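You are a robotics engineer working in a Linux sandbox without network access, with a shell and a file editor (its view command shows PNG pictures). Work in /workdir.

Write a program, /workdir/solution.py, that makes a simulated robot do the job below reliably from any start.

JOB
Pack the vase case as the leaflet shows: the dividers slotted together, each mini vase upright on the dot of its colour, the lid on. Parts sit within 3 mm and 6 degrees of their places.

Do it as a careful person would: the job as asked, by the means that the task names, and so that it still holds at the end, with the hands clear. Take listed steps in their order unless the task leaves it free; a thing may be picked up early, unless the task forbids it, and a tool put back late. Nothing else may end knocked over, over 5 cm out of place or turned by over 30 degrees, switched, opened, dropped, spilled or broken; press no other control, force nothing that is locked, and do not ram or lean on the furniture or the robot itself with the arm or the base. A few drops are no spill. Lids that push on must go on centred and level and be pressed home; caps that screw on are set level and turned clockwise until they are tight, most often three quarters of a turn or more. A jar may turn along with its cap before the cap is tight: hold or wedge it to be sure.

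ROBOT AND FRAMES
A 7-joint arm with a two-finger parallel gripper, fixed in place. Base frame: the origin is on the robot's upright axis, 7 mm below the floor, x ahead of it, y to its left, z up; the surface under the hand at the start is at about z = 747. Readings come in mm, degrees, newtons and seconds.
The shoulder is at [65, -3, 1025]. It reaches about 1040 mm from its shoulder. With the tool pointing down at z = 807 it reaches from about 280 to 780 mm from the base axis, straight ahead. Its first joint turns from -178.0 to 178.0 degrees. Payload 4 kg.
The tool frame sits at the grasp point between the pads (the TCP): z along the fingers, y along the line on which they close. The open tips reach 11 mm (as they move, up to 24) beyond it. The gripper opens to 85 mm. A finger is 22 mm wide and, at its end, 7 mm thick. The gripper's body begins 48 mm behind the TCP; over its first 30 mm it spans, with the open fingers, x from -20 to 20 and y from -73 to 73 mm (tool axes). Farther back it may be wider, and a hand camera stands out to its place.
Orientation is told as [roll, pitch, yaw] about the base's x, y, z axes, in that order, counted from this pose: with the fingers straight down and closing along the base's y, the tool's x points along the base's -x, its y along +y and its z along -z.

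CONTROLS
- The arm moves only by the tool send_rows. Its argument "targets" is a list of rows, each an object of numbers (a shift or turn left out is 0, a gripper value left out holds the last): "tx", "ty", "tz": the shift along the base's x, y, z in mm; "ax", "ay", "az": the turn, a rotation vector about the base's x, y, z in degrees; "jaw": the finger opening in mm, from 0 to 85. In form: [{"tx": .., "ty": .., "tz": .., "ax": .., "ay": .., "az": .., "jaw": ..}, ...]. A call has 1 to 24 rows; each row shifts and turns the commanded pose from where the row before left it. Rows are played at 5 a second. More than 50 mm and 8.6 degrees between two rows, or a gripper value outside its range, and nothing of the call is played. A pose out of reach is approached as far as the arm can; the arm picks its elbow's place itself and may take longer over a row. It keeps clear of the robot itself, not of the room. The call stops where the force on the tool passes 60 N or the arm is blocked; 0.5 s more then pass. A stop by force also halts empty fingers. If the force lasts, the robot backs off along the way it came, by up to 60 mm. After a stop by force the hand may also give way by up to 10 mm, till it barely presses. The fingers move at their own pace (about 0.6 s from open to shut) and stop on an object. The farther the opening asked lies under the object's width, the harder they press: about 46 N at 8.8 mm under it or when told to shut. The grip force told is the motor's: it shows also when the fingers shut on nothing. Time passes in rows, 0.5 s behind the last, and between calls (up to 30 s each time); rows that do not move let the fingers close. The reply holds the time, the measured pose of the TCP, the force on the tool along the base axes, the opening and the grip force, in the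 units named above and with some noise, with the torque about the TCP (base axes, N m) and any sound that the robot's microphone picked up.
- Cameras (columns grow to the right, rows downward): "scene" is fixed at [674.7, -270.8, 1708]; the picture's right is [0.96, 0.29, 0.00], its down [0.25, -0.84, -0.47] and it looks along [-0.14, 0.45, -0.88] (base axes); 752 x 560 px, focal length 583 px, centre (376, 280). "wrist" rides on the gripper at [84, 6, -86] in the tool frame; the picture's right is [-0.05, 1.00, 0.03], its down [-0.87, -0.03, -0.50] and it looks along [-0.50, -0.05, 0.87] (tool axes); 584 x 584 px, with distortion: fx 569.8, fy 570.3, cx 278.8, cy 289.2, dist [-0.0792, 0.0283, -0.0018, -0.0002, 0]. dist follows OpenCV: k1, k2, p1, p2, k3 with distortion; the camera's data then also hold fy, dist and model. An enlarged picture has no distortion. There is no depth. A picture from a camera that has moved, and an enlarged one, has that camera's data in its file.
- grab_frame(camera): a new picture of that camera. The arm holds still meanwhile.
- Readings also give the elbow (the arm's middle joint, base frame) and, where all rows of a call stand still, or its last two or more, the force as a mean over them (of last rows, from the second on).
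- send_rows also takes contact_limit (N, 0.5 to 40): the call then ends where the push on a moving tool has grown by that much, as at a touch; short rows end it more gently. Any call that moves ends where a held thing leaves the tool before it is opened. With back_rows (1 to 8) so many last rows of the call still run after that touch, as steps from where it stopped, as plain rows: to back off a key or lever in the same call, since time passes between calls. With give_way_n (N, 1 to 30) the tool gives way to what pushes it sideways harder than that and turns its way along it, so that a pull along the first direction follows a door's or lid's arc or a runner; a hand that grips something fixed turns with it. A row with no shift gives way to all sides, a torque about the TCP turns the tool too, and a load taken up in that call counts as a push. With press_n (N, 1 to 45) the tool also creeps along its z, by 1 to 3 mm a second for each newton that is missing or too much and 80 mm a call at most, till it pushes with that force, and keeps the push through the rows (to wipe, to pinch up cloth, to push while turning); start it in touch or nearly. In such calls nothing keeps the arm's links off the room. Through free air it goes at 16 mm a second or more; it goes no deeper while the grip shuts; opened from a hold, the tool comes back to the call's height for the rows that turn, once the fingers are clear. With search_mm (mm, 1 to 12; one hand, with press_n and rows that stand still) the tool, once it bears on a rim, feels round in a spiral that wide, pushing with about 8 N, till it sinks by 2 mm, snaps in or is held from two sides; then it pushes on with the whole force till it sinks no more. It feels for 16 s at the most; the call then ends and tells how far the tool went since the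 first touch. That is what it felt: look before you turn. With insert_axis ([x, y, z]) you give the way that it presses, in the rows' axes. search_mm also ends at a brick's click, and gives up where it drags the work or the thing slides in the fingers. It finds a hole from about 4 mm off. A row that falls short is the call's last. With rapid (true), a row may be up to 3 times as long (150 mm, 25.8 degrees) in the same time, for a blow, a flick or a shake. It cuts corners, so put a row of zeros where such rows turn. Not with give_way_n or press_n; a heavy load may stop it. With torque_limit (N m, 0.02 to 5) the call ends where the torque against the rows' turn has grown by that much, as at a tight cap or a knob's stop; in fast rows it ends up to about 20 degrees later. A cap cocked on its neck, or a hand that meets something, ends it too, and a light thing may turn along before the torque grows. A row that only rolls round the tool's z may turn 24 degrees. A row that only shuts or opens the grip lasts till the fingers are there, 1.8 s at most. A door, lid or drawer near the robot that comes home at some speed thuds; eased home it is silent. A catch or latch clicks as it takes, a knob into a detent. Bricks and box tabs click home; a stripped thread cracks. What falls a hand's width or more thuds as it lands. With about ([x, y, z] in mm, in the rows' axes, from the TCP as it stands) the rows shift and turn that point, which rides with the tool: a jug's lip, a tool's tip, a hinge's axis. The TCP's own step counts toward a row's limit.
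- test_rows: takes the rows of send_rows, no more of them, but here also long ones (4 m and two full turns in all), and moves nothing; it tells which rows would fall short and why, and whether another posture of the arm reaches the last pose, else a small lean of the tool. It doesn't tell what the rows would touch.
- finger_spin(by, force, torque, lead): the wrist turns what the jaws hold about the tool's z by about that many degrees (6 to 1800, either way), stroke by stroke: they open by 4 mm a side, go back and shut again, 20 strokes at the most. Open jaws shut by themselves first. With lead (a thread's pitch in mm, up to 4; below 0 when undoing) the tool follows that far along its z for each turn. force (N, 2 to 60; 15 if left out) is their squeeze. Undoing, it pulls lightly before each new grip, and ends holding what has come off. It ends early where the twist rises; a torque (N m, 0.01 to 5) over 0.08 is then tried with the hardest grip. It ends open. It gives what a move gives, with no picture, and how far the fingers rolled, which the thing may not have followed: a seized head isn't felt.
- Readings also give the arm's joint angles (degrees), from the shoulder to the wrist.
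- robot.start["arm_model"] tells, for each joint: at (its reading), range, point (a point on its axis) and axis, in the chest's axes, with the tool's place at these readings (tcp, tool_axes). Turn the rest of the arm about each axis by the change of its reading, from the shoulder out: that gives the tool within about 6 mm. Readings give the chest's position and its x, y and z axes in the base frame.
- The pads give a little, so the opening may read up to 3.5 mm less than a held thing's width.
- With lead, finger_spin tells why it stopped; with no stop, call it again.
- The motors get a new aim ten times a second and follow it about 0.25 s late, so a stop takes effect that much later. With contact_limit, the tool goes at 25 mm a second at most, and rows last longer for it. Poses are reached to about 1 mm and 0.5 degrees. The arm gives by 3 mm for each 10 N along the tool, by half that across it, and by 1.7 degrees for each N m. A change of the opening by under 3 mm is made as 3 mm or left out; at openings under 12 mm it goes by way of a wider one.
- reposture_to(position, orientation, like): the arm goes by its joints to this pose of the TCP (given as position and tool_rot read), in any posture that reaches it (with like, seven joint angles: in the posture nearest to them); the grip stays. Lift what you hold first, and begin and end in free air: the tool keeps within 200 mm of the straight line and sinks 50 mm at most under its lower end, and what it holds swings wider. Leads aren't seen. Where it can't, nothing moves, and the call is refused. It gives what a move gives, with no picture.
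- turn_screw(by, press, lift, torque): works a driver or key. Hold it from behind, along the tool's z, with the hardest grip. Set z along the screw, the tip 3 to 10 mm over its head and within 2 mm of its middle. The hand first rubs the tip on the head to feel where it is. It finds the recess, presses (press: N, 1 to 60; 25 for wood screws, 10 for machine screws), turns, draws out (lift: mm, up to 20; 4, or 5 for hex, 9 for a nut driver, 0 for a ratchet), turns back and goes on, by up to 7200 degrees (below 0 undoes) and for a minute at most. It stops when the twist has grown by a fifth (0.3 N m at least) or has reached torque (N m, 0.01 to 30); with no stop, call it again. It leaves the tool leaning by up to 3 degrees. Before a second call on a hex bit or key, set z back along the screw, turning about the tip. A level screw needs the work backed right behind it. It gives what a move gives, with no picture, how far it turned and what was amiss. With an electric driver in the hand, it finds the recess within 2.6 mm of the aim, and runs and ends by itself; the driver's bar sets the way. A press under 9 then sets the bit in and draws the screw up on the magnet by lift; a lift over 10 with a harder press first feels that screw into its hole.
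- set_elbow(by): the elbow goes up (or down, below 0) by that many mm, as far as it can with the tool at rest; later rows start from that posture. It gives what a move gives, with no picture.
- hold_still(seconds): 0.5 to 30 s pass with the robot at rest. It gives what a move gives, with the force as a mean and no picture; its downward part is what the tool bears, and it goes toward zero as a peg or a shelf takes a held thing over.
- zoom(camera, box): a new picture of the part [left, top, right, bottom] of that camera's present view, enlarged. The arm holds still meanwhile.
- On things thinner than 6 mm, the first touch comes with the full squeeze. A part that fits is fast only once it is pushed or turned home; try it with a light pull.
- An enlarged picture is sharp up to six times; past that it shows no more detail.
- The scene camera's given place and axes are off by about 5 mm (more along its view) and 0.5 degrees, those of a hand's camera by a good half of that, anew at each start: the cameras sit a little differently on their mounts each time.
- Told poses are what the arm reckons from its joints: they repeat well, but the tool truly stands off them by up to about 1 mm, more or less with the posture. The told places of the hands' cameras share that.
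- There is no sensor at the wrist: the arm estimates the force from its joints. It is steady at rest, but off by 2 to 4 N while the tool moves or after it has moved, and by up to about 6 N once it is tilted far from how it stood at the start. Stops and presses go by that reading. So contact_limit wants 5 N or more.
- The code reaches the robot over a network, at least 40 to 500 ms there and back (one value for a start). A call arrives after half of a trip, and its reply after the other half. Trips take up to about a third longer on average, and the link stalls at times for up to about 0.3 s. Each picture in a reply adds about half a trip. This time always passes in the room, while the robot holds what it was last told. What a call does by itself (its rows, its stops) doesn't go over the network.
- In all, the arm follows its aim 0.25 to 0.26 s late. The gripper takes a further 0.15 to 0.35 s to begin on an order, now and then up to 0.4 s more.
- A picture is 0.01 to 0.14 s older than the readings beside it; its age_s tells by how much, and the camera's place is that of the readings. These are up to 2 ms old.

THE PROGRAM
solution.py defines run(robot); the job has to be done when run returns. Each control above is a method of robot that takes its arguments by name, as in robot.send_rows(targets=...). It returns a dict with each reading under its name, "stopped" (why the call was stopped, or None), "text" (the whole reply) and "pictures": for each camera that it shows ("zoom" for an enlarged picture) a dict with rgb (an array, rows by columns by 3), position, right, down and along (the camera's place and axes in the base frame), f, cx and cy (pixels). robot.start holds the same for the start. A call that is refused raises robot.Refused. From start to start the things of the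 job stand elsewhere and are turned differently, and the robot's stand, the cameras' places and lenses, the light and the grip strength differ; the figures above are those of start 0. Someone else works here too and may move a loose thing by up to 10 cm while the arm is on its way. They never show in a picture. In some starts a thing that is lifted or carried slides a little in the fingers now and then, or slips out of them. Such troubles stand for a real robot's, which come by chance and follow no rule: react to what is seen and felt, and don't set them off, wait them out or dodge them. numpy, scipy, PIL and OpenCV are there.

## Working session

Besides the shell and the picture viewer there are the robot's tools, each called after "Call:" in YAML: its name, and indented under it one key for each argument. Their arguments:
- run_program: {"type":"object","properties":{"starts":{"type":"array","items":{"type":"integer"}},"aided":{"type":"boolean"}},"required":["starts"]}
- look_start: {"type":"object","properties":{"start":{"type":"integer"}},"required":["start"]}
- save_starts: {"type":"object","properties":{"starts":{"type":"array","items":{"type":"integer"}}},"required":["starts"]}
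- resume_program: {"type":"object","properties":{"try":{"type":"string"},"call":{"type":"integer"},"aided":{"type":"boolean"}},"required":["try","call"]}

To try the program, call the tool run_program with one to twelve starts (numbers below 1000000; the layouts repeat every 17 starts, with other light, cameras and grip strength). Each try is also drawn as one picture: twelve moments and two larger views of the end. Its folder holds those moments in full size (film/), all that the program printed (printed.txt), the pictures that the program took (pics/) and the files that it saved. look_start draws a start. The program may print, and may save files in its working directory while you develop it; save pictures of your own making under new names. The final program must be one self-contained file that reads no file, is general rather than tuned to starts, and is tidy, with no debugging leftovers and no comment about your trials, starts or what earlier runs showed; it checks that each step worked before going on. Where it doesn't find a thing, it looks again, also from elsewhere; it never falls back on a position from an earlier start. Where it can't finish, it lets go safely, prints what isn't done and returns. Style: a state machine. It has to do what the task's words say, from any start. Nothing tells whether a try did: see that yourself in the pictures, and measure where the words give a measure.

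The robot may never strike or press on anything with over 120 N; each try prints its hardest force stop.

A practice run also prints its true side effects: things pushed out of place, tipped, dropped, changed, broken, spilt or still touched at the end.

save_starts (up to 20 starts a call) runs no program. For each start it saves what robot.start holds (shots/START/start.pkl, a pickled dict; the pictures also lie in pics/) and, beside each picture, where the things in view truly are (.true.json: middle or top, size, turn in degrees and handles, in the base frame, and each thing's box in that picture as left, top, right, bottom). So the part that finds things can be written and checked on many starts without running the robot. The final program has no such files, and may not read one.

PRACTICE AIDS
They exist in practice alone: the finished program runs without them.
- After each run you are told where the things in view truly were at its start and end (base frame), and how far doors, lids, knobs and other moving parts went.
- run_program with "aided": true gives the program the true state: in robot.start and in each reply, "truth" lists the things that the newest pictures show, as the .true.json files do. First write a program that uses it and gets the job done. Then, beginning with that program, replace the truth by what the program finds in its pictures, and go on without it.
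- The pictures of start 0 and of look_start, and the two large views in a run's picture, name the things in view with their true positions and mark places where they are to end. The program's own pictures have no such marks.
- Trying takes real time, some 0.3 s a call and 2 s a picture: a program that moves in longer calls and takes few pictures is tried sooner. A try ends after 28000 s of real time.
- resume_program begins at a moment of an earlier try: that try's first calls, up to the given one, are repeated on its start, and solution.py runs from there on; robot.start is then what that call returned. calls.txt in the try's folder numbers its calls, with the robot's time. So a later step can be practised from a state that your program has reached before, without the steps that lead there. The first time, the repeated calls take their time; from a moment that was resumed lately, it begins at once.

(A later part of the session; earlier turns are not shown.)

```bash
cd /workdir && ls && ls dev src && wc -l src/*.py && cat dev/build.sh && ls runs 2>/dev/null | tail -20
```

```text
dev
pics
runs
shots
solution.py
src
start0
v
dev:
brief.sh
build.sh
cal0.npy
cal6.pkl
col.py
debug.py
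drops.py
e1.py
e2.py
e3.py
e4.py
ed.py
g1.py
g2.py
geo.py
geo2.py
go.py
go2.py
grip_base.py
lib0.py
log4.pkl
mont.py
opt.py
raw.py
res.py
rp.py
seg.sh
summ.py
t1.py
t10.py
t11.py
t12.py
t13.py
t14.py
t15.py
t16.py
t17.py
t18.py
t19.py
t2.py
t20.py
t21.py
t22.py
t23.py
t24.py
t25.py
t26.py
t27.py
t28.py
t29.py
t3.py
t30.py
t31.py
t32.py
t33.py
t34.py
t4.py
t5.py
t6.py
t7.py
t8.py
t9.py
tr.sh
tv.py
x1.py
x2.py
x3.py
x4.py

src:
a_geometry.py
b_arm.py
c_shapes.py
d_vision.py
e_parts.py
f_world.py
g_plan.py
h_packer.py
   155 src/a_geometry.py
   188 src/b_arm.py
   176 src/c_shapes.py
   285 src/d_vision.py
   343 src/e_parts.py
   321 src/f_world.py
   147 src/g_plan.py
   424 src/h_packer.py
  2039 total
#!/bin/bash
# dev/build.sh [final]
cd /workdir; cat src/*.py > solution.py; [ "$1" = final ] || cat dev/debug.py >> solution.py; python -c "import ast;ast.parse(open('solution.py').read())"
024_start131
025_start131
026_start131
027_start13
027_start131
027_start140
027_start8
028_start131
029_start131
030_start131
031_start13
032_start13
033_start13
034_start13
035_start141
035_start142
035_start143
035_start145
036_start143
037_start143
```

```bash
cd /workdir && cat src/a_geometry.py src/b_arm.py src/c_shapes.py
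```

```text
"""Packs the vase case: long divider, short dividers, six vases, lid.

Every part is found by fitting a model of its edges to pictures of the wrist
camera. A state machine (Packer) takes each part through find, grasp, carry,
seat, release and check. Units are mm, degrees and newtons; poses are 4 x 4
matrices in the base frame.
"""
import collections
import contextlib
import copy
import functools
import heapq
import itertools
import math
from dataclasses import dataclass, replace
from enum import Enum, auto

import cv2
import numpy as np
from scipy import ndimage
from scipy.optimize import least_squares, linear_sum_assignment
from scipy.spatial import ConvexHull
from scipy.spatial.transform import Rotation

VASE_ORDER = ("yellow", "orange", "red", "purple", "blue", "green")  # steps 4 and 5 of the leaflet
TABLE_HEIGHT = 747.0  # as the job gives it; good for the first looks only

# ---------------------------------------------------------------- geometry

X, Y, Z = np.eye(3)
DOWN = np.diag([-1.0, 1.0, -1.0, 1.0])  # the tool at roll = pitch = yaw = 0
inverse = np.linalg.inv
norm = np.linalg.norm


def shift(vector):
    pose = np.eye(4)
    pose[:3, 3] = vector
    return pose


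def turn(vector):
    pose = np.eye(4)
    pose[:3, :3] = cv2.Rodrigues(np.radians(vector))[0]
    return pose


def displacement(six):
    return shift(six[:3]) @ turn(six[3:6])


def place_of(pose):
    return pose[:3, 3]


def attitude_of(pose):
    return shift(-place_of(pose)) @ pose


def turn_of(pose):
    return Rotation.from_matrix(pose[:3, :3]).as_rotvec(degrees=True)


def apply(pose, points):
    return np.asarray(points) @ pose[:3, :3].T + pose[:3, 3]


def unit(vectors):
    return vectors / np.maximum(norm(vectors, axis=-1, keepdims=True), 1e-9)


def wrap(angle):
    return (angle + 180) % 360 - 180


def heading(vector):
    return math.degrees(math.atan2(vector[1], vector[0]))


def angle_between(a, b):
    return math.degrees(math.acos(min(1.0, max(-1.0, a @ b))))


def angle_about(axis, a, b):
    return math.degrees(math.atan2(np.cross(a, b) @ axis, a @ b))


def swing(a, b):
    """The shortest turn that takes the direction a to b."""
    return unit(np.cross(a, b)) * angle_between(a, b)


def lean_of(pose):
    return angle_between(pose[:3, 2], Z)


def gap(a, b):
    """How far two poses are apart, in mm and in degrees."""
    return norm(place_of(a) - place_of(b)), norm(turn_of(inverse(a) @ b))


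def box(xs, ys, zs):
    return np.array(list(itertools.product(xs, ys, zs)), float)


def rectangle(half_x, half_y):
    return np.array([(1, -1), (1, 1), (-1, 1), (-1, -1)]) * [half_x, half_y]


def at_height(outline, z):
    return np.column_stack([outline, np.full(len(outline), float(z))])


class Solid:
    """The convex hull of some corners."""

    def __init__(self, corners):
        self.corners = np.asarray(corners, float)
        self.hull = ConvexHull(self.corners)
        self.planes = np.unique(self.hull.equations.round(6), axis=0)
        self.middle = self.corners.mean(axis=0)
        self.radius = norm(self.corners - self.middle, axis=1).max()

    def distance(self, points):
        return (points @ self.planes[:, :3].T + self.planes[:, 3]).max(axis=1)

    def hides(self, eye, points, margin=0.0, depth=1.0):
        """Which sight lines, followed to `depth` times their length, cross the solid."""
        height = self.planes[:, :3] @ eye + self.planes[:, 3] - margin
        rate = (points - eye) @ self.planes[:, :3].T
        crossing = -height / np.where(rate == 0, 1e-12, rate)
        enters = np.where(rate < 0, crossing, 0).max(axis=1, initial=0)
        leaves = np.where(rate >= 0, crossing, depth).min(axis=1, initial=depth)
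        return enters < leaves

    def creases(self):
        """The edges, each as its two ends and the normals of its two faces."""
        normals = self.hull.equations[:, :3]
        for face, neighbours in enumerate(self.hull.neighbors):
            for corner, other in enumerate(neighbours):
                if other > face and normals[face] @ normals[other] < 0.9999:
                    a, b = self.corners[np.delete(self.hull.simplices[face], corner)]
                    yield a, b, normals[face], normals[other]

    def skin(self, spacing):
        """Points all over the surface."""
        points = [self.corners]
        for a, b, c in self.corners[self.hull.simplices]:
            n = math.ceil(norm([b - a, c - a, c - b], axis=1).max() / spacing)
            shares = np.array([(i, j) for i in range(n + 1) for j in range(n + 1 - i)]) / n
            points.append(a + shares @ [b - a, c - a])
        points = np.vstack(points)
        return points[np.unique(np.round(points / (0.7 * spacing)), axis=0, return_index=True)[1]]


# --------------------------------------------------------------------- arm

WIDE_OPEN = 85.0
FINGER_HALF = 11.0  # half its width
ROW_KEYS = ("tx", "ty", "tz", "ax", "ay", "az")
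MAX_ROWS = 24
LIGHT_SQUEEZE = 1.9
ELBOW_END = 141.0


class Trouble(Exception):
    """A step did not work as planned."""


def fingertip(opening):
    """How far the fingertips reach beyond the TCP; they swing on 57.5 mm links."""
    return math.sqrt(57.5 ** 2 - (opening / 2 - 5.5) ** 2) - 33.0


def hand_solids(opening):
    """Fingers, palm, wrist and cameras in the tool frame."""
    inner, tip = opening / 2, fingertip(opening)
    knuckle = max(61.0, inner + 31)
    sections = [(FINGER_HALF, [(inner, tip), (inner + 7.5, tip), (inner + 7.5, tip - 38), (inner, tip - 38)]),
                (13, [(inner + 5, tip - 18), (inner + 13, tip - 18), (inner + 31, tip - 46), (inner + 5, tip - 46)]),
                (20, [(inner + 2, tip - 39), (inner + 31, tip - 46), (knuckle, -58), (knuckle, -95), (8, -80)])]
    fingers = [[(x, side * y, z) for x in (-half, half) for y, z in section]
               for side in (-1, 1) for half, section in sections]
    body = [box((-38, 38), (-43, 43), (-150, -68)), box((-47, 47), (-47, 47), (-330, -150)),
            box((38, 110), (-24, 24), (-135, -72)), box((38, 95), (-50, 50), (-215, -155)),
            box((-72, -38), (-25, 25), (-165, -100))]
    return [Solid(corners) for corners in fingers + body]


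class Arm:
    """Moves the tool by poses and keeps track of the pose it was last told."""

    def __init__(self, robot):
        self.robot = robot
        self.strength = 0.0  # the hardest grip so far
        self.read(robot.start)
        self.aim = self.pose.copy()
        self.jaw = WIDE_OPEN
        model = robot.start["arm_model"]
        joints = np.array(model["point"])
        self.shoulder = np.array([*joints[0, :2], joints[1, 2]]) + robot.start["chest position"]
        self.upper_arm = norm(joints[3] - joints[1])
        self.forearm = norm(joints[5] - joints[3])
        self.hand = norm(model["tcp"] - joints[5])

    def read(self, reply):
        self.pose = shift(reply["position"])
        self.pose[:3, :3] = Rotation.from_euler("xyz", reply["tool_rot"], degrees=True).as_matrix() @ DOWN[:3, :3]
        self.joints = np.array(reply["joint angles"])
        self.force = np.array(reply["contact_force"])
        self.opening = reply["gripper_width"]
        self.squeeze = reply["finger_force"]
        self.strength = max(self.strength, self.squeeze)

    def to_wrist(self, pose):
        return place_of(pose) - self.hand * pose[:3, 2] - self.shoulder

    def posture(self, pose):
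        """The joint angles for a pose, with the elbow straight up."""
        wrist = self.to_wrist(pose)
        a, b = self.upper_arm, self.forearm
        bend = math.acos(np.clip((wrist @ wrist - a * a - b * b) / (2 * a * b), -1, 1))
        rise = math.asin(unit(wrist)[2]) + math.atan2(b * math.sin(bend), a + b * math.cos(bend))
        outward = unit(wrist * [1, 1, 0])
        forearm = outward * math.cos(rise - bend) + Z * math.sin(rise - bend)
        hinge = unit(np.cross(forearm, pose[:3, 2]))
        return np.array([heading(wrist), 90 - math.degrees(rise), 0.0, math.degrees(bend),
                         -angle_about(forearm, np.cross(Z, outward), hinge), angle_between(forearm, pose[:3, 2]),
                         -angle_about(pose[:3, 2], hinge, -pose[:3, 1])])

    def reaches(self, pose):
        _, _, _, elbow, roll, wrist, twist = self.posture(pose)
        return 16 < elbow < ELBOW_END - 2 and abs(roll) < 115 and 14 < wrist < 110 and abs(twist) < 155

    def drawn_in(self, pose):
        """The pose, moved toward the shoulder by as little as it takes to reach it."""
        inward = unit((self.shoulder - place_of(pose)) * [1, 1, 0])
        return next(filter(self.reaches, (shift(inward * way) @ pose for way in range(0, 80, 4))), pose)

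    def raise_elbow(self):
        """Takes up the elbow-up posture that all planning assumes; the tool must be in free air."""
        like = np.clip(self.posture(self.aim), -165, 165)
        orientation = Rotation.from_matrix((self.aim @ DOWN)[:3, :3]).as_euler("xyz", degrees=True)
        try:
            self.read(self.robot.reposture_to(position=place_of(self.aim).tolist(),
                                              orientation=orientation.tolist(), like=like.tolist()))
        except self.robot.Refused:
            self.read(self.robot.set_elbow(by=200))

    def twist_and_lean(self, pose):
        """An attitude as the turn of the last joint, roughly, and the lean from straight down."""
        lean = swing(-Z, pose[:3, 2])
        yaw = heading((turn(-lean) @ pose)[:3, 0])
        twist = self.posture(pose)[6]
        return np.array([twist + wrap(yaw - heading(place_of(pose) - self.shoulder) - twist), *lean])

    def line(self, start, end, stride):
        """Poses along a straight line, turning the way round that the last joint allows."""
        first, last = self.twist_and_lean(start), self.twist_and_lean(end)
        if abs(first[0]) > 150 and abs(first[0] - self.joints[6]) > 250:
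            first[0] -= math.copysign(360, first[0])
        if abs(wrap(last[0] - first[0])) < 20:
            last[0] = first[0] + wrap(last[0] - first[0])

        def between(share):
            place = place_of(start) + share * (place_of(end) - place_of(start))
            twist, *lean = first + share * (last - first)
            return shift(place) @ turn(lean) @ turn(Z * (twist + heading(place - self.shoulder) + 180)) @ DOWN

        count = max(1, math.ceil(gap(start, end)[0] / stride))
        while True:
            poses = [between((i + 1) / count) for i in range(count)]
            sharpest = max(gap(a, b)[1] for a, b in zip([start] + poses, poses))
            if sharpest < 8.3:
                return poses
            count = math.ceil(count * sharpest / 8.0)

    def play(self, poses, **options):
        """Sends one row for each pose. Returns why the arm stopped early, or None."""
        for first in range(0, len(poses), MAX_ROWS):
            way = [self.aim] + poses[first:first + MAX_ROWS]
            steps = [np.r_[place_of(b) - place_of(a), turn_of(b @ inverse(a))] for a, b in zip(way, way[1:])]
            rows = [dict(zip(ROW_KEYS, step.tolist()), jaw=float(self.jaw)) for step in steps]
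            reply = self.robot.send_rows(targets=rows, **options)
            self.read(reply)
            self.aim = way[-1]
            if reply["stopped"] or "out of reach" in reply["text"]:
                self.aim = self.stopping_point(way)
                return reply["stopped"] or "out of reach"
        return None

    def stopping_point(self, way):
        """After a stop, the commanded pose lies on the way, as far along as the tool got."""
        options = []
        for a, b in zip(way, way[1:]):
            step = place_of(b) - place_of(a)
            share = np.clip((place_of(self.pose) - place_of(a)) @ step / max(step @ step, 1e-9), 0, 1)
            options.append(shift(share * step) @ a @ turn(share * turn_of(inverse(a) @ b)))
        nearest = min(options, key=lambda pose: sum(gap(pose, self.pose)))
        return nearest if max(gap(nearest, self.pose)) < 1.5 else self.pose.copy()

    def move(self, *goals, stride=45.0):
        """Goes through free air, by way of all the goals."""
        poses = [self.aim]
        for goal in goals:
            poses += self.line(poses[-1], goal, stride)
        reason = self.play(poses[1:])
        if reason:
            raise Trouble(f"the arm did not arrive: {reason}")
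        error = inverse(self.aim) @ self.pose
        trust = 1.0 if max(gap(self.aim, self.pose)) > 2 else 0.2
        self.aim = self.aim @ displacement(trust * np.r_[place_of(error), turn_of(error)])

    def feel(self, goal, limit=6.0, stride=5.0):
        """Goes slowly toward the goal. Returns whether something stopped it."""
        return self.play(self.line(self.aim, goal, stride), contact_limit=limit) is not None

    def set_jaw(self, opening):
        self.jaw = float(np.clip(opening, 0, WIDE_OPEN))
        self.play([self.aim])

    def close_lightly(self, width):
        """Shuts a little farther each time, till the pads just press. Short strokes are not exact, so each is long."""
        for opening in np.arange(width + 2.2, width - 4, -0.3):
            self.set_jaw(opening + 5)
            self.set_jaw(opening)
            if self.squeeze > LIGHT_SQUEEZE and self.steady_squeeze() > LIGHT_SQUEEZE:
                return

    def steady_squeeze(self):
        readings = []
        for _ in range(3):
            self.set_jaw(self.jaw)
            readings.append(self.squeeze)
        return np.mean(readings)

    def holds(self, width):
        """Whether a thing of about this width is between the pads."""
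        if self.opening > self.jaw + 0.7:
            return self.opening < width + 4
        return self.jaw > 0 and self.steady_squeeze() > LIGHT_SQUEEZE / 2


# ------------------------------------------------------------------ shapes

# Nominal sizes of the kit; its true scale is measured on the case.
CELL = 50.0
INSIDE = np.array([75.1, 50.1])  # half the length and width of the case's floor
FLOOR, LEDGE, RIM = 6.0, 24.0, 32.9
LONG_HALF, SHORT_HALF, DIVIDER_HEIGHT = 74.5, 49.5, 29.0
VASE_HEIGHT = 54.0
LID_HALF, LID_TOP, HANDLE_TOP = np.array([83.3, 58.1]), 44.5, 61.4
BOARD_SIZE, BOARD_THICKNESS = np.array([805.0, 316.0]), 9.0
STAND_WIDTH, STAND_HEIGHT = 15.0, 8.0
CELLS = np.array([(i * CELL, j * CELL / 2, FLOOR) for i in (-1, 0, 1) for j in (-1, 1)])


def prism(outline, low, high):
    return Solid(np.vstack([at_height(outline, low), at_height(outline, high)]))


def sides(outline, z):
    """Ends and outward normal of each side of an anticlockwise outline."""
    corners = at_height(outline, z)
    return [(a, b, unit(np.cross(b - a, Z))) for a, b in zip(corners, np.roll(corners, -1, axis=0))]


def level_edges(outline, z, facing):
    return [(a, b, outward, facing) for a, b, outward in sides(outline, z)]


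def posts(outline, low, high):
    walls = sides(outline, low)
    return [(b, b + Z * (high - low), outward, following[2])
            for (_, b, outward), following in zip(walls, walls[1:] + walls[:1])]


def prism_edges(outline, low, high):
    return level_edges(outline, low, -Z) + level_edges(outline, high, Z) + posts(outline, low, high)


def border(a, b, face, outward):
    """The border of a patch of colour: an edge that is an outline from every side."""
    return a, b, face + 0.01 * outward, -face + 0.01 * outward


@dataclass
class Edges:
    """Edges with one paint on their inner side; without a paint, any edge will do."""
    paint: str
    segments: list
    spacing: float = 2.5
    against_itself: bool = True  # whether they show in front of the thing's own body


class Shape:
    """A part's solids, and sample points on the edges by which it is seen."""

    def __init__(self, scale, solids, groups, folds, clear=()):
        self.scale = scale
        self.opaque = [Solid(solid.corners * scale) for solid in solids]
        self.solids = self.opaque + [Solid(solid.corners * scale) for solid in clear]
        self.corners = np.vstack([solid.corners for solid in self.solids])
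        self.skin = np.vstack([solid.skin(12) for solid in self.solids])
        self.middle = (self.corners.min(axis=0) + self.corners.max(axis=0)) / 2
        self.radius = norm(self.corners - self.middle, axis=1).max()
        self.symmetries = [turn(Z * 360 * k / folds) for k in range(folds)]
        self.groups = groups
        samples, owners = [], []
        for number, group in enumerate(groups):
            for a, b, first, second in group.segments:
                count = max(1, round(norm(b - a) / group.spacing))
                for i in range(count):
                    samples.append([(a + (b - a) * (i + 0.5) / count) * scale, unit(b - a), first, second])
                    owners.append(number)
        self.points, self.tangents, self.first, self.second = np.array(samples).transpose(1, 0, 2)
        self.outward = unit(self.first + self.second)
        self.owners = np.array(owners)
        self.lone = np.array([not groups[number].against_itself for number in owners])

    def outline(self, eye):
        """The numbers of the samples that show from a point in the shape's frame."""
        sight = eye - self.points
        shown = np.flatnonzero((self.first * sight).sum(axis=1) * (self.second * sight).sum(axis=1) < 0)
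        for solid in self.opaque:
            beside = self.points[shown] + 0.4 * self.outward[shown]
            ends = np.where(self.lone[shown, None], 2 * beside - eye, beside)
            shown = shown[~solid.hides(eye, ends)]
        return shown

    def squashed(self, axis, share):
        """The shape as it looks when it is pressed thinner along an axis."""
        press = np.eye(3) - share * np.outer(axis, axis)
        other = copy.copy(self)
        other.points, other.opaque = self.points @ press, [Solid(solid.corners @ press) for solid in self.opaque]
        return other

    def centre(self, pose):
        return apply(pose, self.middle)

    def resting(self, attitude, point):
        """The pose in which the shape has this attitude and rests centred on the point."""
        pose = shift(point - self.centre(attitude)) @ attitude
        return shift(Z * (point[2] - apply(pose, self.corners)[:, 2].min())) @ pose

    def twin_near(self, pose, other):
        """Of the poses that look alike, the one nearest to another."""
        return min((pose @ symmetry for symmetry in self.symmetries), key=lambda twin: gap(twin, other)[1])


def mouth_edges(pose=np.eye(4)):
    outline = apply(pose, at_height(rectangle(11.35, 11.35), VASE_HEIGHT + 0.1))
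    return [border(a, b, Z, outward) for a, b, outward in sides(outline[:, :2], outline[0, 2])]


def case_shape(scale, vases=()):
    """`vases` are the poses of those in the case; each hides its dot and shows its mouth instead."""
    body, rim, inside = rectangle(85.55, 60.5), rectangle(79.6, 54.6), rectangle(*INSIDE)
    solids = [prism(body, 0, FLOOR)]
    for (x, y), top in ((body[1], LEDGE), (rim[1], RIM)):
        for side in (-1, 1):
            solids.append(Solid(box((side * INSIDE[0], side * x), (-y, y), (0, top))))
            solids.append(Solid(box((-x, x), (side * INSIDE[1], side * y), (0, top))))
    tops = [border(a, b, Z, outward) for outline in (rim, inside[::-1]) for a, b, outward in sides(outline, RIM)]
    vases = [shift(place_of(pose) / scale) @ attitude_of(pose) for pose in vases]
    empty = [cell for cell in CELLS if all(norm(cell - place_of(pose)) > CELL / 2 for pose in vases)]
    angles = np.radians(np.arange(0, 360, 15))
    circle = 15.45 * np.column_stack([np.cos(angles), np.sin(angles)])
    dots = [border(a, b, Z, outward) for cell in empty for a, b, outward in sides(circle + cell[:2], FLOOR + 0.1)]
    groups = [Edges("dot", dots, 4.0), Edges("wood", prism_edges(body, 0.4, LEDGE - 0.9), 3.0), Edges("light", tops, 5.0),
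              Edges("dark", [edge for pose in vases for edge in mouth_edges(pose)], 4.0)]
    return Shape(scale, solids, groups, folds=2)


def divider_shapes(scale, half, slots, slots_up):
    """The divider as it shows on the board, in any light, and in its seat: there by its lit top alone."""
    top, middle = DIVIDER_HEIGHT, DIVIDER_HEIGHT / 2
    outline = [(half - 2, 0), (half, 2), (half, top - 2), (half - 2, top)]
    for x in sorted(slots, reverse=True):
        outline += [(x + 3.3, top), (x + 1.25, top - 3.3), (x + 1.25, middle),
                    (x - 1.25, middle), (x - 1.25, top - 3.3), (x - 3.3, top)]
    outline = np.array(outline + [(2 - half, top), (-half, top - 2), (-half, 2), (2 - half, 0)])
    cuts = [2 - half] + [x + side * 3.3 for x in sorted(slots) for side in (-1, 1)] + [half - 2]
    teeth = list(zip(cuts[::2], cuts[1::2]))
    pieces = [box((2 - half, half - 2), (0, middle), (-1, 1)), *(box(tooth, (0, top), (-1, 1)) for tooth in teeth)]
    pieces += [box((side * half, side * (half - 3)), (2, top - 2), (-1, 1)) for side in (-1, 1)]
    stand = turn(X * 90) if slots_up else shift(Z * top) @ turn(X * -90)
    solids = [Solid(apply(stand, piece)) for piece in pieces]

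    def stood(edges):
        return [(*apply(stand, [a, b]), *apply(attitude_of(stand), [first, second])) for a, b, first, second in edges]

    faces = Edges("white", stood(level_edges(outline, -1, -Z) + level_edges(outline, 1, Z)), 2.0, against_itself=False)
    strips = [border(a, b, Z, outward) for left, right in (teeth if slots_up else [(cuts[0], cuts[-1])])
              for a, b, outward in sides(rectangle((right - left) / 2, 1) + [(left + right) / 2, 0], top)]
    rims = stood([border(a, b, Z, outward) for z in (-1, 1) for a, b, outward in sides(outline, z)])
    return [Shape(scale, solids, [edges], folds=2) for edges in (faces, Edges("", rims, 2.5), Edges("light", strips, 2.0))]


def vase_shape(scale, colour):
    def fourfold(*points):
        return np.vstack([apply(turn(Z * 90 * k), points) for k in range(4)])

    body = Solid(fourfold((16.8, 16.8, 0), (21.9, 0, 12), (14.4, 14.4, 45)))
    collar = Solid(fourfold((22.3, 0, 35.2), (16.3, 14, 45), (16.3, -14, 45), (11.4, 11.4, VASE_HEIGHT)))
    facets = Edges(colour, [*body.creases(), *collar.creases()], 2.0, against_itself=False)
    return Shape(scale, [body, collar], [facets, Edges("dark", mouth_edges(), 2.0)], folds=4)


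def lid_shape(scale):
    outline = rectangle(*LID_HALF)
    handle = prism(rectangle(14.85, 8.35), LID_TOP + 0.5, HANDLE_TOP)
    band = [border(a, b, outward, facing) for z, facing in ((-0.2, -Z), (7.5, Z))
            for a, b, outward in sides(rectangle(84.1, 59.0), z)]
    groups = [Edges("handle", list(handle.creases()), 1.5), Edges("band", band, 5.0),
              Edges("haze", level_edges(outline, LID_TOP, Z) + posts(outline, 8, LID_TOP), 5.0)]
    return Shape(scale, [handle], groups, folds=2, clear=[prism(outline, 0, LID_TOP)])
```

```bash
cd /workdir && cat src/d_vision.py
```

```text
# ------------------------------------------------------------------ vision

HUES = {"red": (-22, 12), "orange": (17, 35), "yellow": (41, 66),
        "green": (85, 165), "blue": (195, 230), "purple": (250, 325), "handle": (12, 33)}

GAMMA = 1.4  # with this contrast a blurred edge stays in its place

# How far a fit may stray from its guess: shifts (mm), then turns (degrees).
FLAT_ON_BOARD = np.array([50, 50, 0.5, 0.15, 0.15, 50.0])
ABOUT_LEVEL = np.array([50, 50, 4, 1, 1, 50.0])
ANY_WAY = np.array([50, 50, 4, 10, 10, 50.0])
ANYHOW = np.full(6, 50.0)
UNSURE = np.array([50, 50, 50, 3, 3, 50.0])


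class View:
    """A picture without distortion, and the place that it was taken from."""

    def __init__(self, picture, correction=np.eye(4)):
        self.told = shift(picture["position"])
        axes = np.column_stack([picture["right"], picture["down"], picture["along"]])
        self.told[:3, :3] = Rotation.from_matrix(axes).as_matrix()
        self.pose = self.told @ correction
        self.f = picture["f"]
        self.centre = np.array([picture["cx"], picture["cy"]]) - 0.5
        self.hand = []  # (solid, pose) of whatever rides in front of the lens
        rgb = picture["rgb"]
        self.size = np.array(rgb.shape[1::-1])
        if "dist" in picture:
            lens = np.array([[self.f, 0, self.centre[0]], [0, picture["fy"], self.centre[1]], [0, 0, 1]])
            ideal = lens.copy()
            ideal[1, 1] = self.f
            maps = cv2.initUndistortRectifyMap(lens, np.asarray(picture["dist"], float), None, ideal,
                                               self.size.tolist(), cv2.CV_32FC1)
            rgb = cv2.remap(rgb, *maps, cv2.INTER_CUBIC, borderMode=cv2.BORDER_REPLICATE)
        self.rgb = cv2.GaussianBlur(rgb.astype(np.float32) / 255, (0, 0), 0.7)
        self.hsv = cv2.cvtColor(self.rgb, cv2.COLOR_RGB2HSV)
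        self.paints = {}

    @property
    def eye(self):
        return place_of(self.pose)

    def project(self, points):
        """Pixels of points, and the pixels per mm there."""
        local = (points - self.eye) @ self.pose[:3, :3]
        density = self.f / np.maximum(local[..., 2:], 1.0)
        return local[..., :2] * density + self.centre, density[..., 0]

    def rays(self, pixels):
        flat = (pixels - self.centre) / self.f
        return flat @ self.pose[:3, :2].T + self.pose[:3, 2]

    def on_level(self, pixels, z):
        rays = self.rays(pixels)
        return self.eye + rays * (z - self.eye[2]) / np.minimum(rays[..., 2:], -1e-3)

    def frames(self, pixels, margin=4):
        return ((pixels > margin) & (pixels < self.size - 1 - margin)).all(axis=-1)

    def shows(self, points, blockers=()):
        """Which points are in the picture and behind neither the hand nor a blocker."""
        shown = self.frames(self.project(points)[0])
        if not shown.any():
            return shown
        middle = points[shown].mean(axis=0)
        spread = norm(points[shown] - middle, axis=1).max()
        for solid, pose in [*self.hand, *blockers]:
            aside = norm(np.cross(apply(pose, solid.middle) - self.eye, unit(middle - self.eye)))
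            if aside < solid.radius + spread:
                back = inverse(pose)
                shown[shown] = ~solid.hides(apply(back, self.eye), apply(back, points[shown]), margin=1.0, depth=0.99)
        return shown

    def lines(self):
        """The ends of the straight edges."""
        found = cv2.createLineSegmentDetector().detect((self.rgb.min(axis=2) * 255).astype(np.uint8))[0]
        return np.zeros((1, 2, 2)) if found is None else found.reshape(-1, 2, 2)

    def white_lines(self):
        """The lines that have white on one side."""
        across = unit(self.lines[:, 1] - self.lines[:, 0])[:, ::-1] * [1, -1]
        beside = self.lines.mean(axis=1, keepdims=True) + across[:, None] * np.array([[-2], [-1], [1], [2]])
        return self.lines[sample(self.paint("white"), beside).max(axis=1) > 0.85]

    def paint(self, name):
        """A picture of how much each pixel looks like the named material."""
        if name not in self.paints:
            self.paints[name] = self.mix_paint(name).astype(np.float32)
        return self.paints[name]

    def mix_paint(self, name):
        hue, saturation, value = self.hsv.transpose(2, 0, 1)
        if name in HUES:
            low, high = HUES[name]
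            beyond = np.abs(wrap(hue - (low + high) / 2)) - (high - low) / 2
            return np.clip(1 - beyond / 6, 0, 1) * saturation * np.clip(value / 0.12, 0, 1)
        if name == "dot":
            return np.maximum(saturation, 1.6 * sum(self.paint(colour) for colour in ("green", "blue", "purple")))
        if name == "white":
            return (1 - saturation) * np.clip((value - 0.1) / 0.3, 0, 1) + 0.25 * value
        if name == "wood":
            return np.clip((self.rgb[..., 0] - self.rgb[..., 2]) / 0.04, 0, 1) * np.clip((0.7 - saturation) / 0.1, 0, 1)
        if name == "band":
            return cv2.cvtColor(self.rgb, cv2.COLOR_RGB2Lab)[..., 1] / 40
        if name == "haze":
            return 2.5 * self.rgb.min(axis=2)
        return {"dark": -0.3, "light": 0.5}[name] * np.log(value + 0.05)


def sample(image, pixels):
    pixels = np.asarray(pixels, np.float32)
    return cv2.remap(image, pixels[..., 0], pixels[..., 1], cv2.INTER_LINEAR, borderMode=cv2.BORDER_REPLICATE)


def edges_near(view, shape, pose, span, shown):
    """For the shown samples of a shape: the plane of sight through the likeliest edge, its weight, and mm per pixel."""
    points, owners = shape.points[shown], shape.owners[shown]
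    pixels, density = view.project(apply(pose, points))
    along = unit(view.project(apply(pose, points + 0.1 * shape.tangents[shown]))[0] - pixels)
    outward = view.project(apply(pose, points + 0.1 * shape.outward[shown]))[0] - pixels
    across = along[:, ::-1] * [1, -1]
    across *= np.where((across * outward).sum(axis=1, keepdims=True) < 0, -1, 1)
    reach = np.clip(span * density, 2.5, 60)[:, None]
    steps = np.arange(-math.ceil(reach.max()) - 3, math.ceil(reach.max()) + 4)
    lines = pixels[:, None] + across[:, None] * steps[:, None]

    colours = sum(sample(view.rgb, lines + k * along[:, None]) for k in (-1, 1)) / 2 + 0.01
    change = norm(colours[:, 3:-1] ** GAMMA - colours[:, 1:-3] ** GAMMA, axis=2)
    before, here, after = change[:, :-2], change[:, 1:-1], change[:, 2:]
    contrast = norm(np.sqrt(colours[:, 4:-2]) - np.sqrt(colours[:, 2:-4]), axis=2)
    score = (here >= before) * (here > after) * np.clip((contrast - 0.012) / (contrast + 0.03), 0, 1)
    for number, group in enumerate(shape.groups):
        own = owners == number
        if group.paint and own.any():
            paint = sample(view.paint(group.paint), lines[own])
            inner = np.maximum(paint[:, :-6], paint[:, 1:-5])
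            outer = np.minimum(paint[:, 6:], paint[:, 5:-1])
            fall = inner * (1 - 0.6 * outer) if group.paint == "wood" else (inner - outer - 0.02) / 0.12
            score[own] *= np.clip(fall, 0, 1)
    steps = steps[3:-3]
    best = (score * np.clip(1 - 0.6 * (steps / reach) ** 2, 0, 1)).argmax(axis=1)
    pick = np.arange(len(best)), best
    bend = np.maximum(2 * here[pick] - before[pick] - after[pick], 1e-6)
    offsets = steps[best] + np.clip((after[pick] - before[pick]) / (2 * bend), -0.5, 0.5)
    found = pixels + across * offsets[:, None]
    return unit(np.cross(view.rays(found), view.rays(found + along))), score[pick], 1 / density


class Match:
    """The edges in some views that lie within `span` mm of a shape's expected outline."""

    def __init__(self, views, shape, pose, span, blockers):
        outlines = [shape.outline(apply(inverse(pose), view.eye)) for view in views]
        shown = [outline[view.shows(apply(pose, shape.points[outline]), blockers)] for view, outline in zip(views, outlines)]
        source = np.repeat(range(len(views)), list(map(len, shown)))
        self.possible = sum(map(len, outlines))
        self.points, self.owners = shape.points[np.concatenate(shown)], shape.owners[np.concatenate(shown)]
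        self.eyes = np.array([view.eye for view in views])[source]
        self.planes, self.weights, self.grain = np.zeros((len(source), 3)), np.zeros(len(source)), np.ones(len(source))
        for number in set(source):
            own = source == number
            self.planes[own], self.weights[own], self.grain[own] = edges_near(views[number], shape, pose, span, shown[number])

    def misses(self, pose):
        """How far each model point is from the plane of sight through its edge."""
        return ((apply(pose, self.points) - self.eyes) * self.planes).sum(axis=1)

    def hits(self, pose, slack=0.45):
        return (self.weights > 0.12) & (np.abs(self.misses(pose)) < slack + 0.8 * self.grain)


@dataclass
class Sighting:
    pose: np.ndarray
    support: float  # share of the expected edges that were found
    shown: float  # share of the outline that was in view
    merit: float  # found edges less missing ones
    match: Match

    @property
    def error(self):
        """From 0, where strong edges lie all along the outline, to 1."""
        closeness = np.clip(1 - (self.match.misses(self.pose) / (0.5 + self.match.grain)) ** 2, 0, 1)
        return 1 - (np.sqrt(self.match.weights) * closeness).sum() / (len(closeness) + 3)


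def best_of(sightings):
    return min(sightings, key=lambda sighting: sighting.error)


def fit(views, shape, guess, freedom, span, blockers=(), axes=np.eye(4)):
    """Moves the shape from the guess onto the views' edges. `freedom` counts along `axes`."""
    centre = shape.centre(guess)
    frame = shift(centre) @ attitude_of(axes)
    local = inverse(frame) @ guess
    stiffness = np.diag(1 / freedom ** 2)
    offset, pose = np.zeros(6), guess
    spans = [span * 0.62 ** k for k in range(8) if span * 0.62 ** k > 1.5] + [1.2, 1.0]
    for span in spans:
        match = Match(views, shape, pose, span, blockers)
        for softness in (0.6, 0.4, 0.25):
            misses = match.misses(pose)
            weights = match.weights / (1 + (misses / np.maximum(softness * span, 0.6 * match.grain)) ** 2) ** 2
            planes = match.planes @ frame[:3, :3]
            levers = apply(turn(offset[3:]) @ local, match.points)
            slopes = np.hstack([planes, np.radians(np.cross(levers, planes))])
            step = np.linalg.solve((slopes.T * weights) @ slopes + stiffness,
                                   -(slopes.T * weights) @ misses - stiffness @ offset)
            offset = np.r_[offset[:3] + step[:3], turn_of(turn(step[3:]) @ turn(offset[3:]))]
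            pose = frame @ displacement(offset) @ local
    hits = match.hits(pose)
    return Sighting(pose, hits.sum() / max(len(hits), 12), len(hits) / max(match.possible, 1),
                    hits.sum() - (~hits).sum(), match)


def recognise(views, shape, guesses, freedom, span, blockers=(), tries=4):
    """Fits the most promising of many guesses; the best sighting comes first."""
    def promise(guess):
        match = Match(views, shape, guess, span, blockers)
        return (match.weights * (1 - 0.5 * np.abs(match.misses(guess)) / span) - 0.25).sum()

    if len(guesses) > tries:
        guesses = sorted(guesses, key=promise, reverse=True)[:tries]
    return sorted((fit(views, shape, guess, freedom, span, blockers) for guess in guesses), key=lambda s: -s.merit)


def space_lines(first, second, least=15.0):
    """The ends of all stretches in space on which a line of one view may be a line of the other."""
    a, b = (view.rays(view.lines[norm(view.lines[:, 1] - view.lines[:, 0], axis=1) > 1.5 * least]) for view in (first, second))
    i, j = np.indices((len(a), len(b))).reshape(2, -1)
    planes_a, planes_b = unit(np.cross(a[i, 0], a[i, 1])), unit(np.cross(b[j, 0], b[j, 1]))

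    def cut(view, rays, other, planes):
        rates = np.einsum("nek,nk->ne", rays, planes)
        return view.eye + rays * ((planes @ (other.eye - view.eye))[:, None] / np.where(rates == 0, 1e-12, rates))[..., None]

    ends = np.concatenate([cut(first, a[i], second, planes_b), cut(second, b[j], first, planes_a)], axis=1)
    way = np.cross(planes_a, planes_b)
    order = np.einsum("nek,nk->ne", ends, way).argsort(axis=1)
    ends = np.take_along_axis(ends, order[..., None], axis=1)
    shared = (order[:, 0] // 2 != order[:, 1] // 2) & (norm(ends[:, 2] - ends[:, 1], axis=1) > least)
    return ends[shared & (norm(way, axis=1) > 0.2), 1:3]


def on_lines(view, ends):
    """Which stretches in space run along a line of the view."""
    start, way = view.lines[:, 0], view.lines[:, 1] - view.lines[:, 0]
    offsets = view.project(ends)[0][:, :, None] - start
    aside = abs((offsets * unit(way[:, ::-1] * [1, -1])).sum(axis=3)).max(axis=1)
    along = np.clip((offsets * unit(way)).sum(axis=3), 0, norm(way, axis=1))
    return ((aside < 3) & (abs(along[:, 1] - along[:, 0]) > 15)).any(axis=1)


def spots(view, paint, z, radius, count):
    """Where, at height z, the view shows round patches of a paint; the clearest first."""
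    step = 3.0
    corners = view.on_level(box((0, view.size[0]), (0, view.size[1]), (0,))[:, :2], z)
    low, high = (np.clip(extreme(corners, axis=0), view.eye - 500, view.eye + 500) for extreme in (np.min, np.max))
    grid = np.stack(np.meshgrid(np.arange(low[0], high[0] + step, step), np.arange(low[1], high[1] + step, step), z),
                    axis=-1)[:, :, 0]
    pixels = view.project(grid)[0]
    framed = view.frames(pixels).astype(np.float32)
    strength = sample(view.paint(paint), pixels) ** 2 * framed

    def mean(reach):
        return cv2.GaussianBlur(strength, (0, 0), reach / step) / (cv2.GaussianBlur(framed, (0, 0), reach / step) + 1e-3)

    contrast = (mean(0.6 * radius) - 1.2 * mean(1.6 * radius)) * framed
    peaks = (contrast == ndimage.maximum_filter(contrast, round(2 * radius / step))) & (contrast > 0.012)
    return grid[peaks][np.argsort(-contrast[peaks])][:count]


def lump(views, paint, middle, radius):
    """Where, near a point, all views show a lump of a paint."""
    step = 5.0
    across, up = np.arange(-150, 151, step), np.arange(-40, 91, step)
    grid = middle + np.stack(np.meshgrid(across, across, up), axis=-1)
    pixels = [view.project(grid.reshape(len(across), -1, 3))[0] for view in views]
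    seen = np.sort([sample(view.paint(paint), at) * view.frames(at) for view, at in zip(views, pixels)], axis=0)
    strength = (seen[:2] ** 2).sum(axis=0).reshape(grid.shape[:3])
    near, far = (ndimage.gaussian_filter(strength, reach * radius / step) for reach in (0.6, np.array([1.6, 1.6, 0.6])))
    return grid.reshape(-1, 3)[(near - 1.2 * far).argmax()]
```

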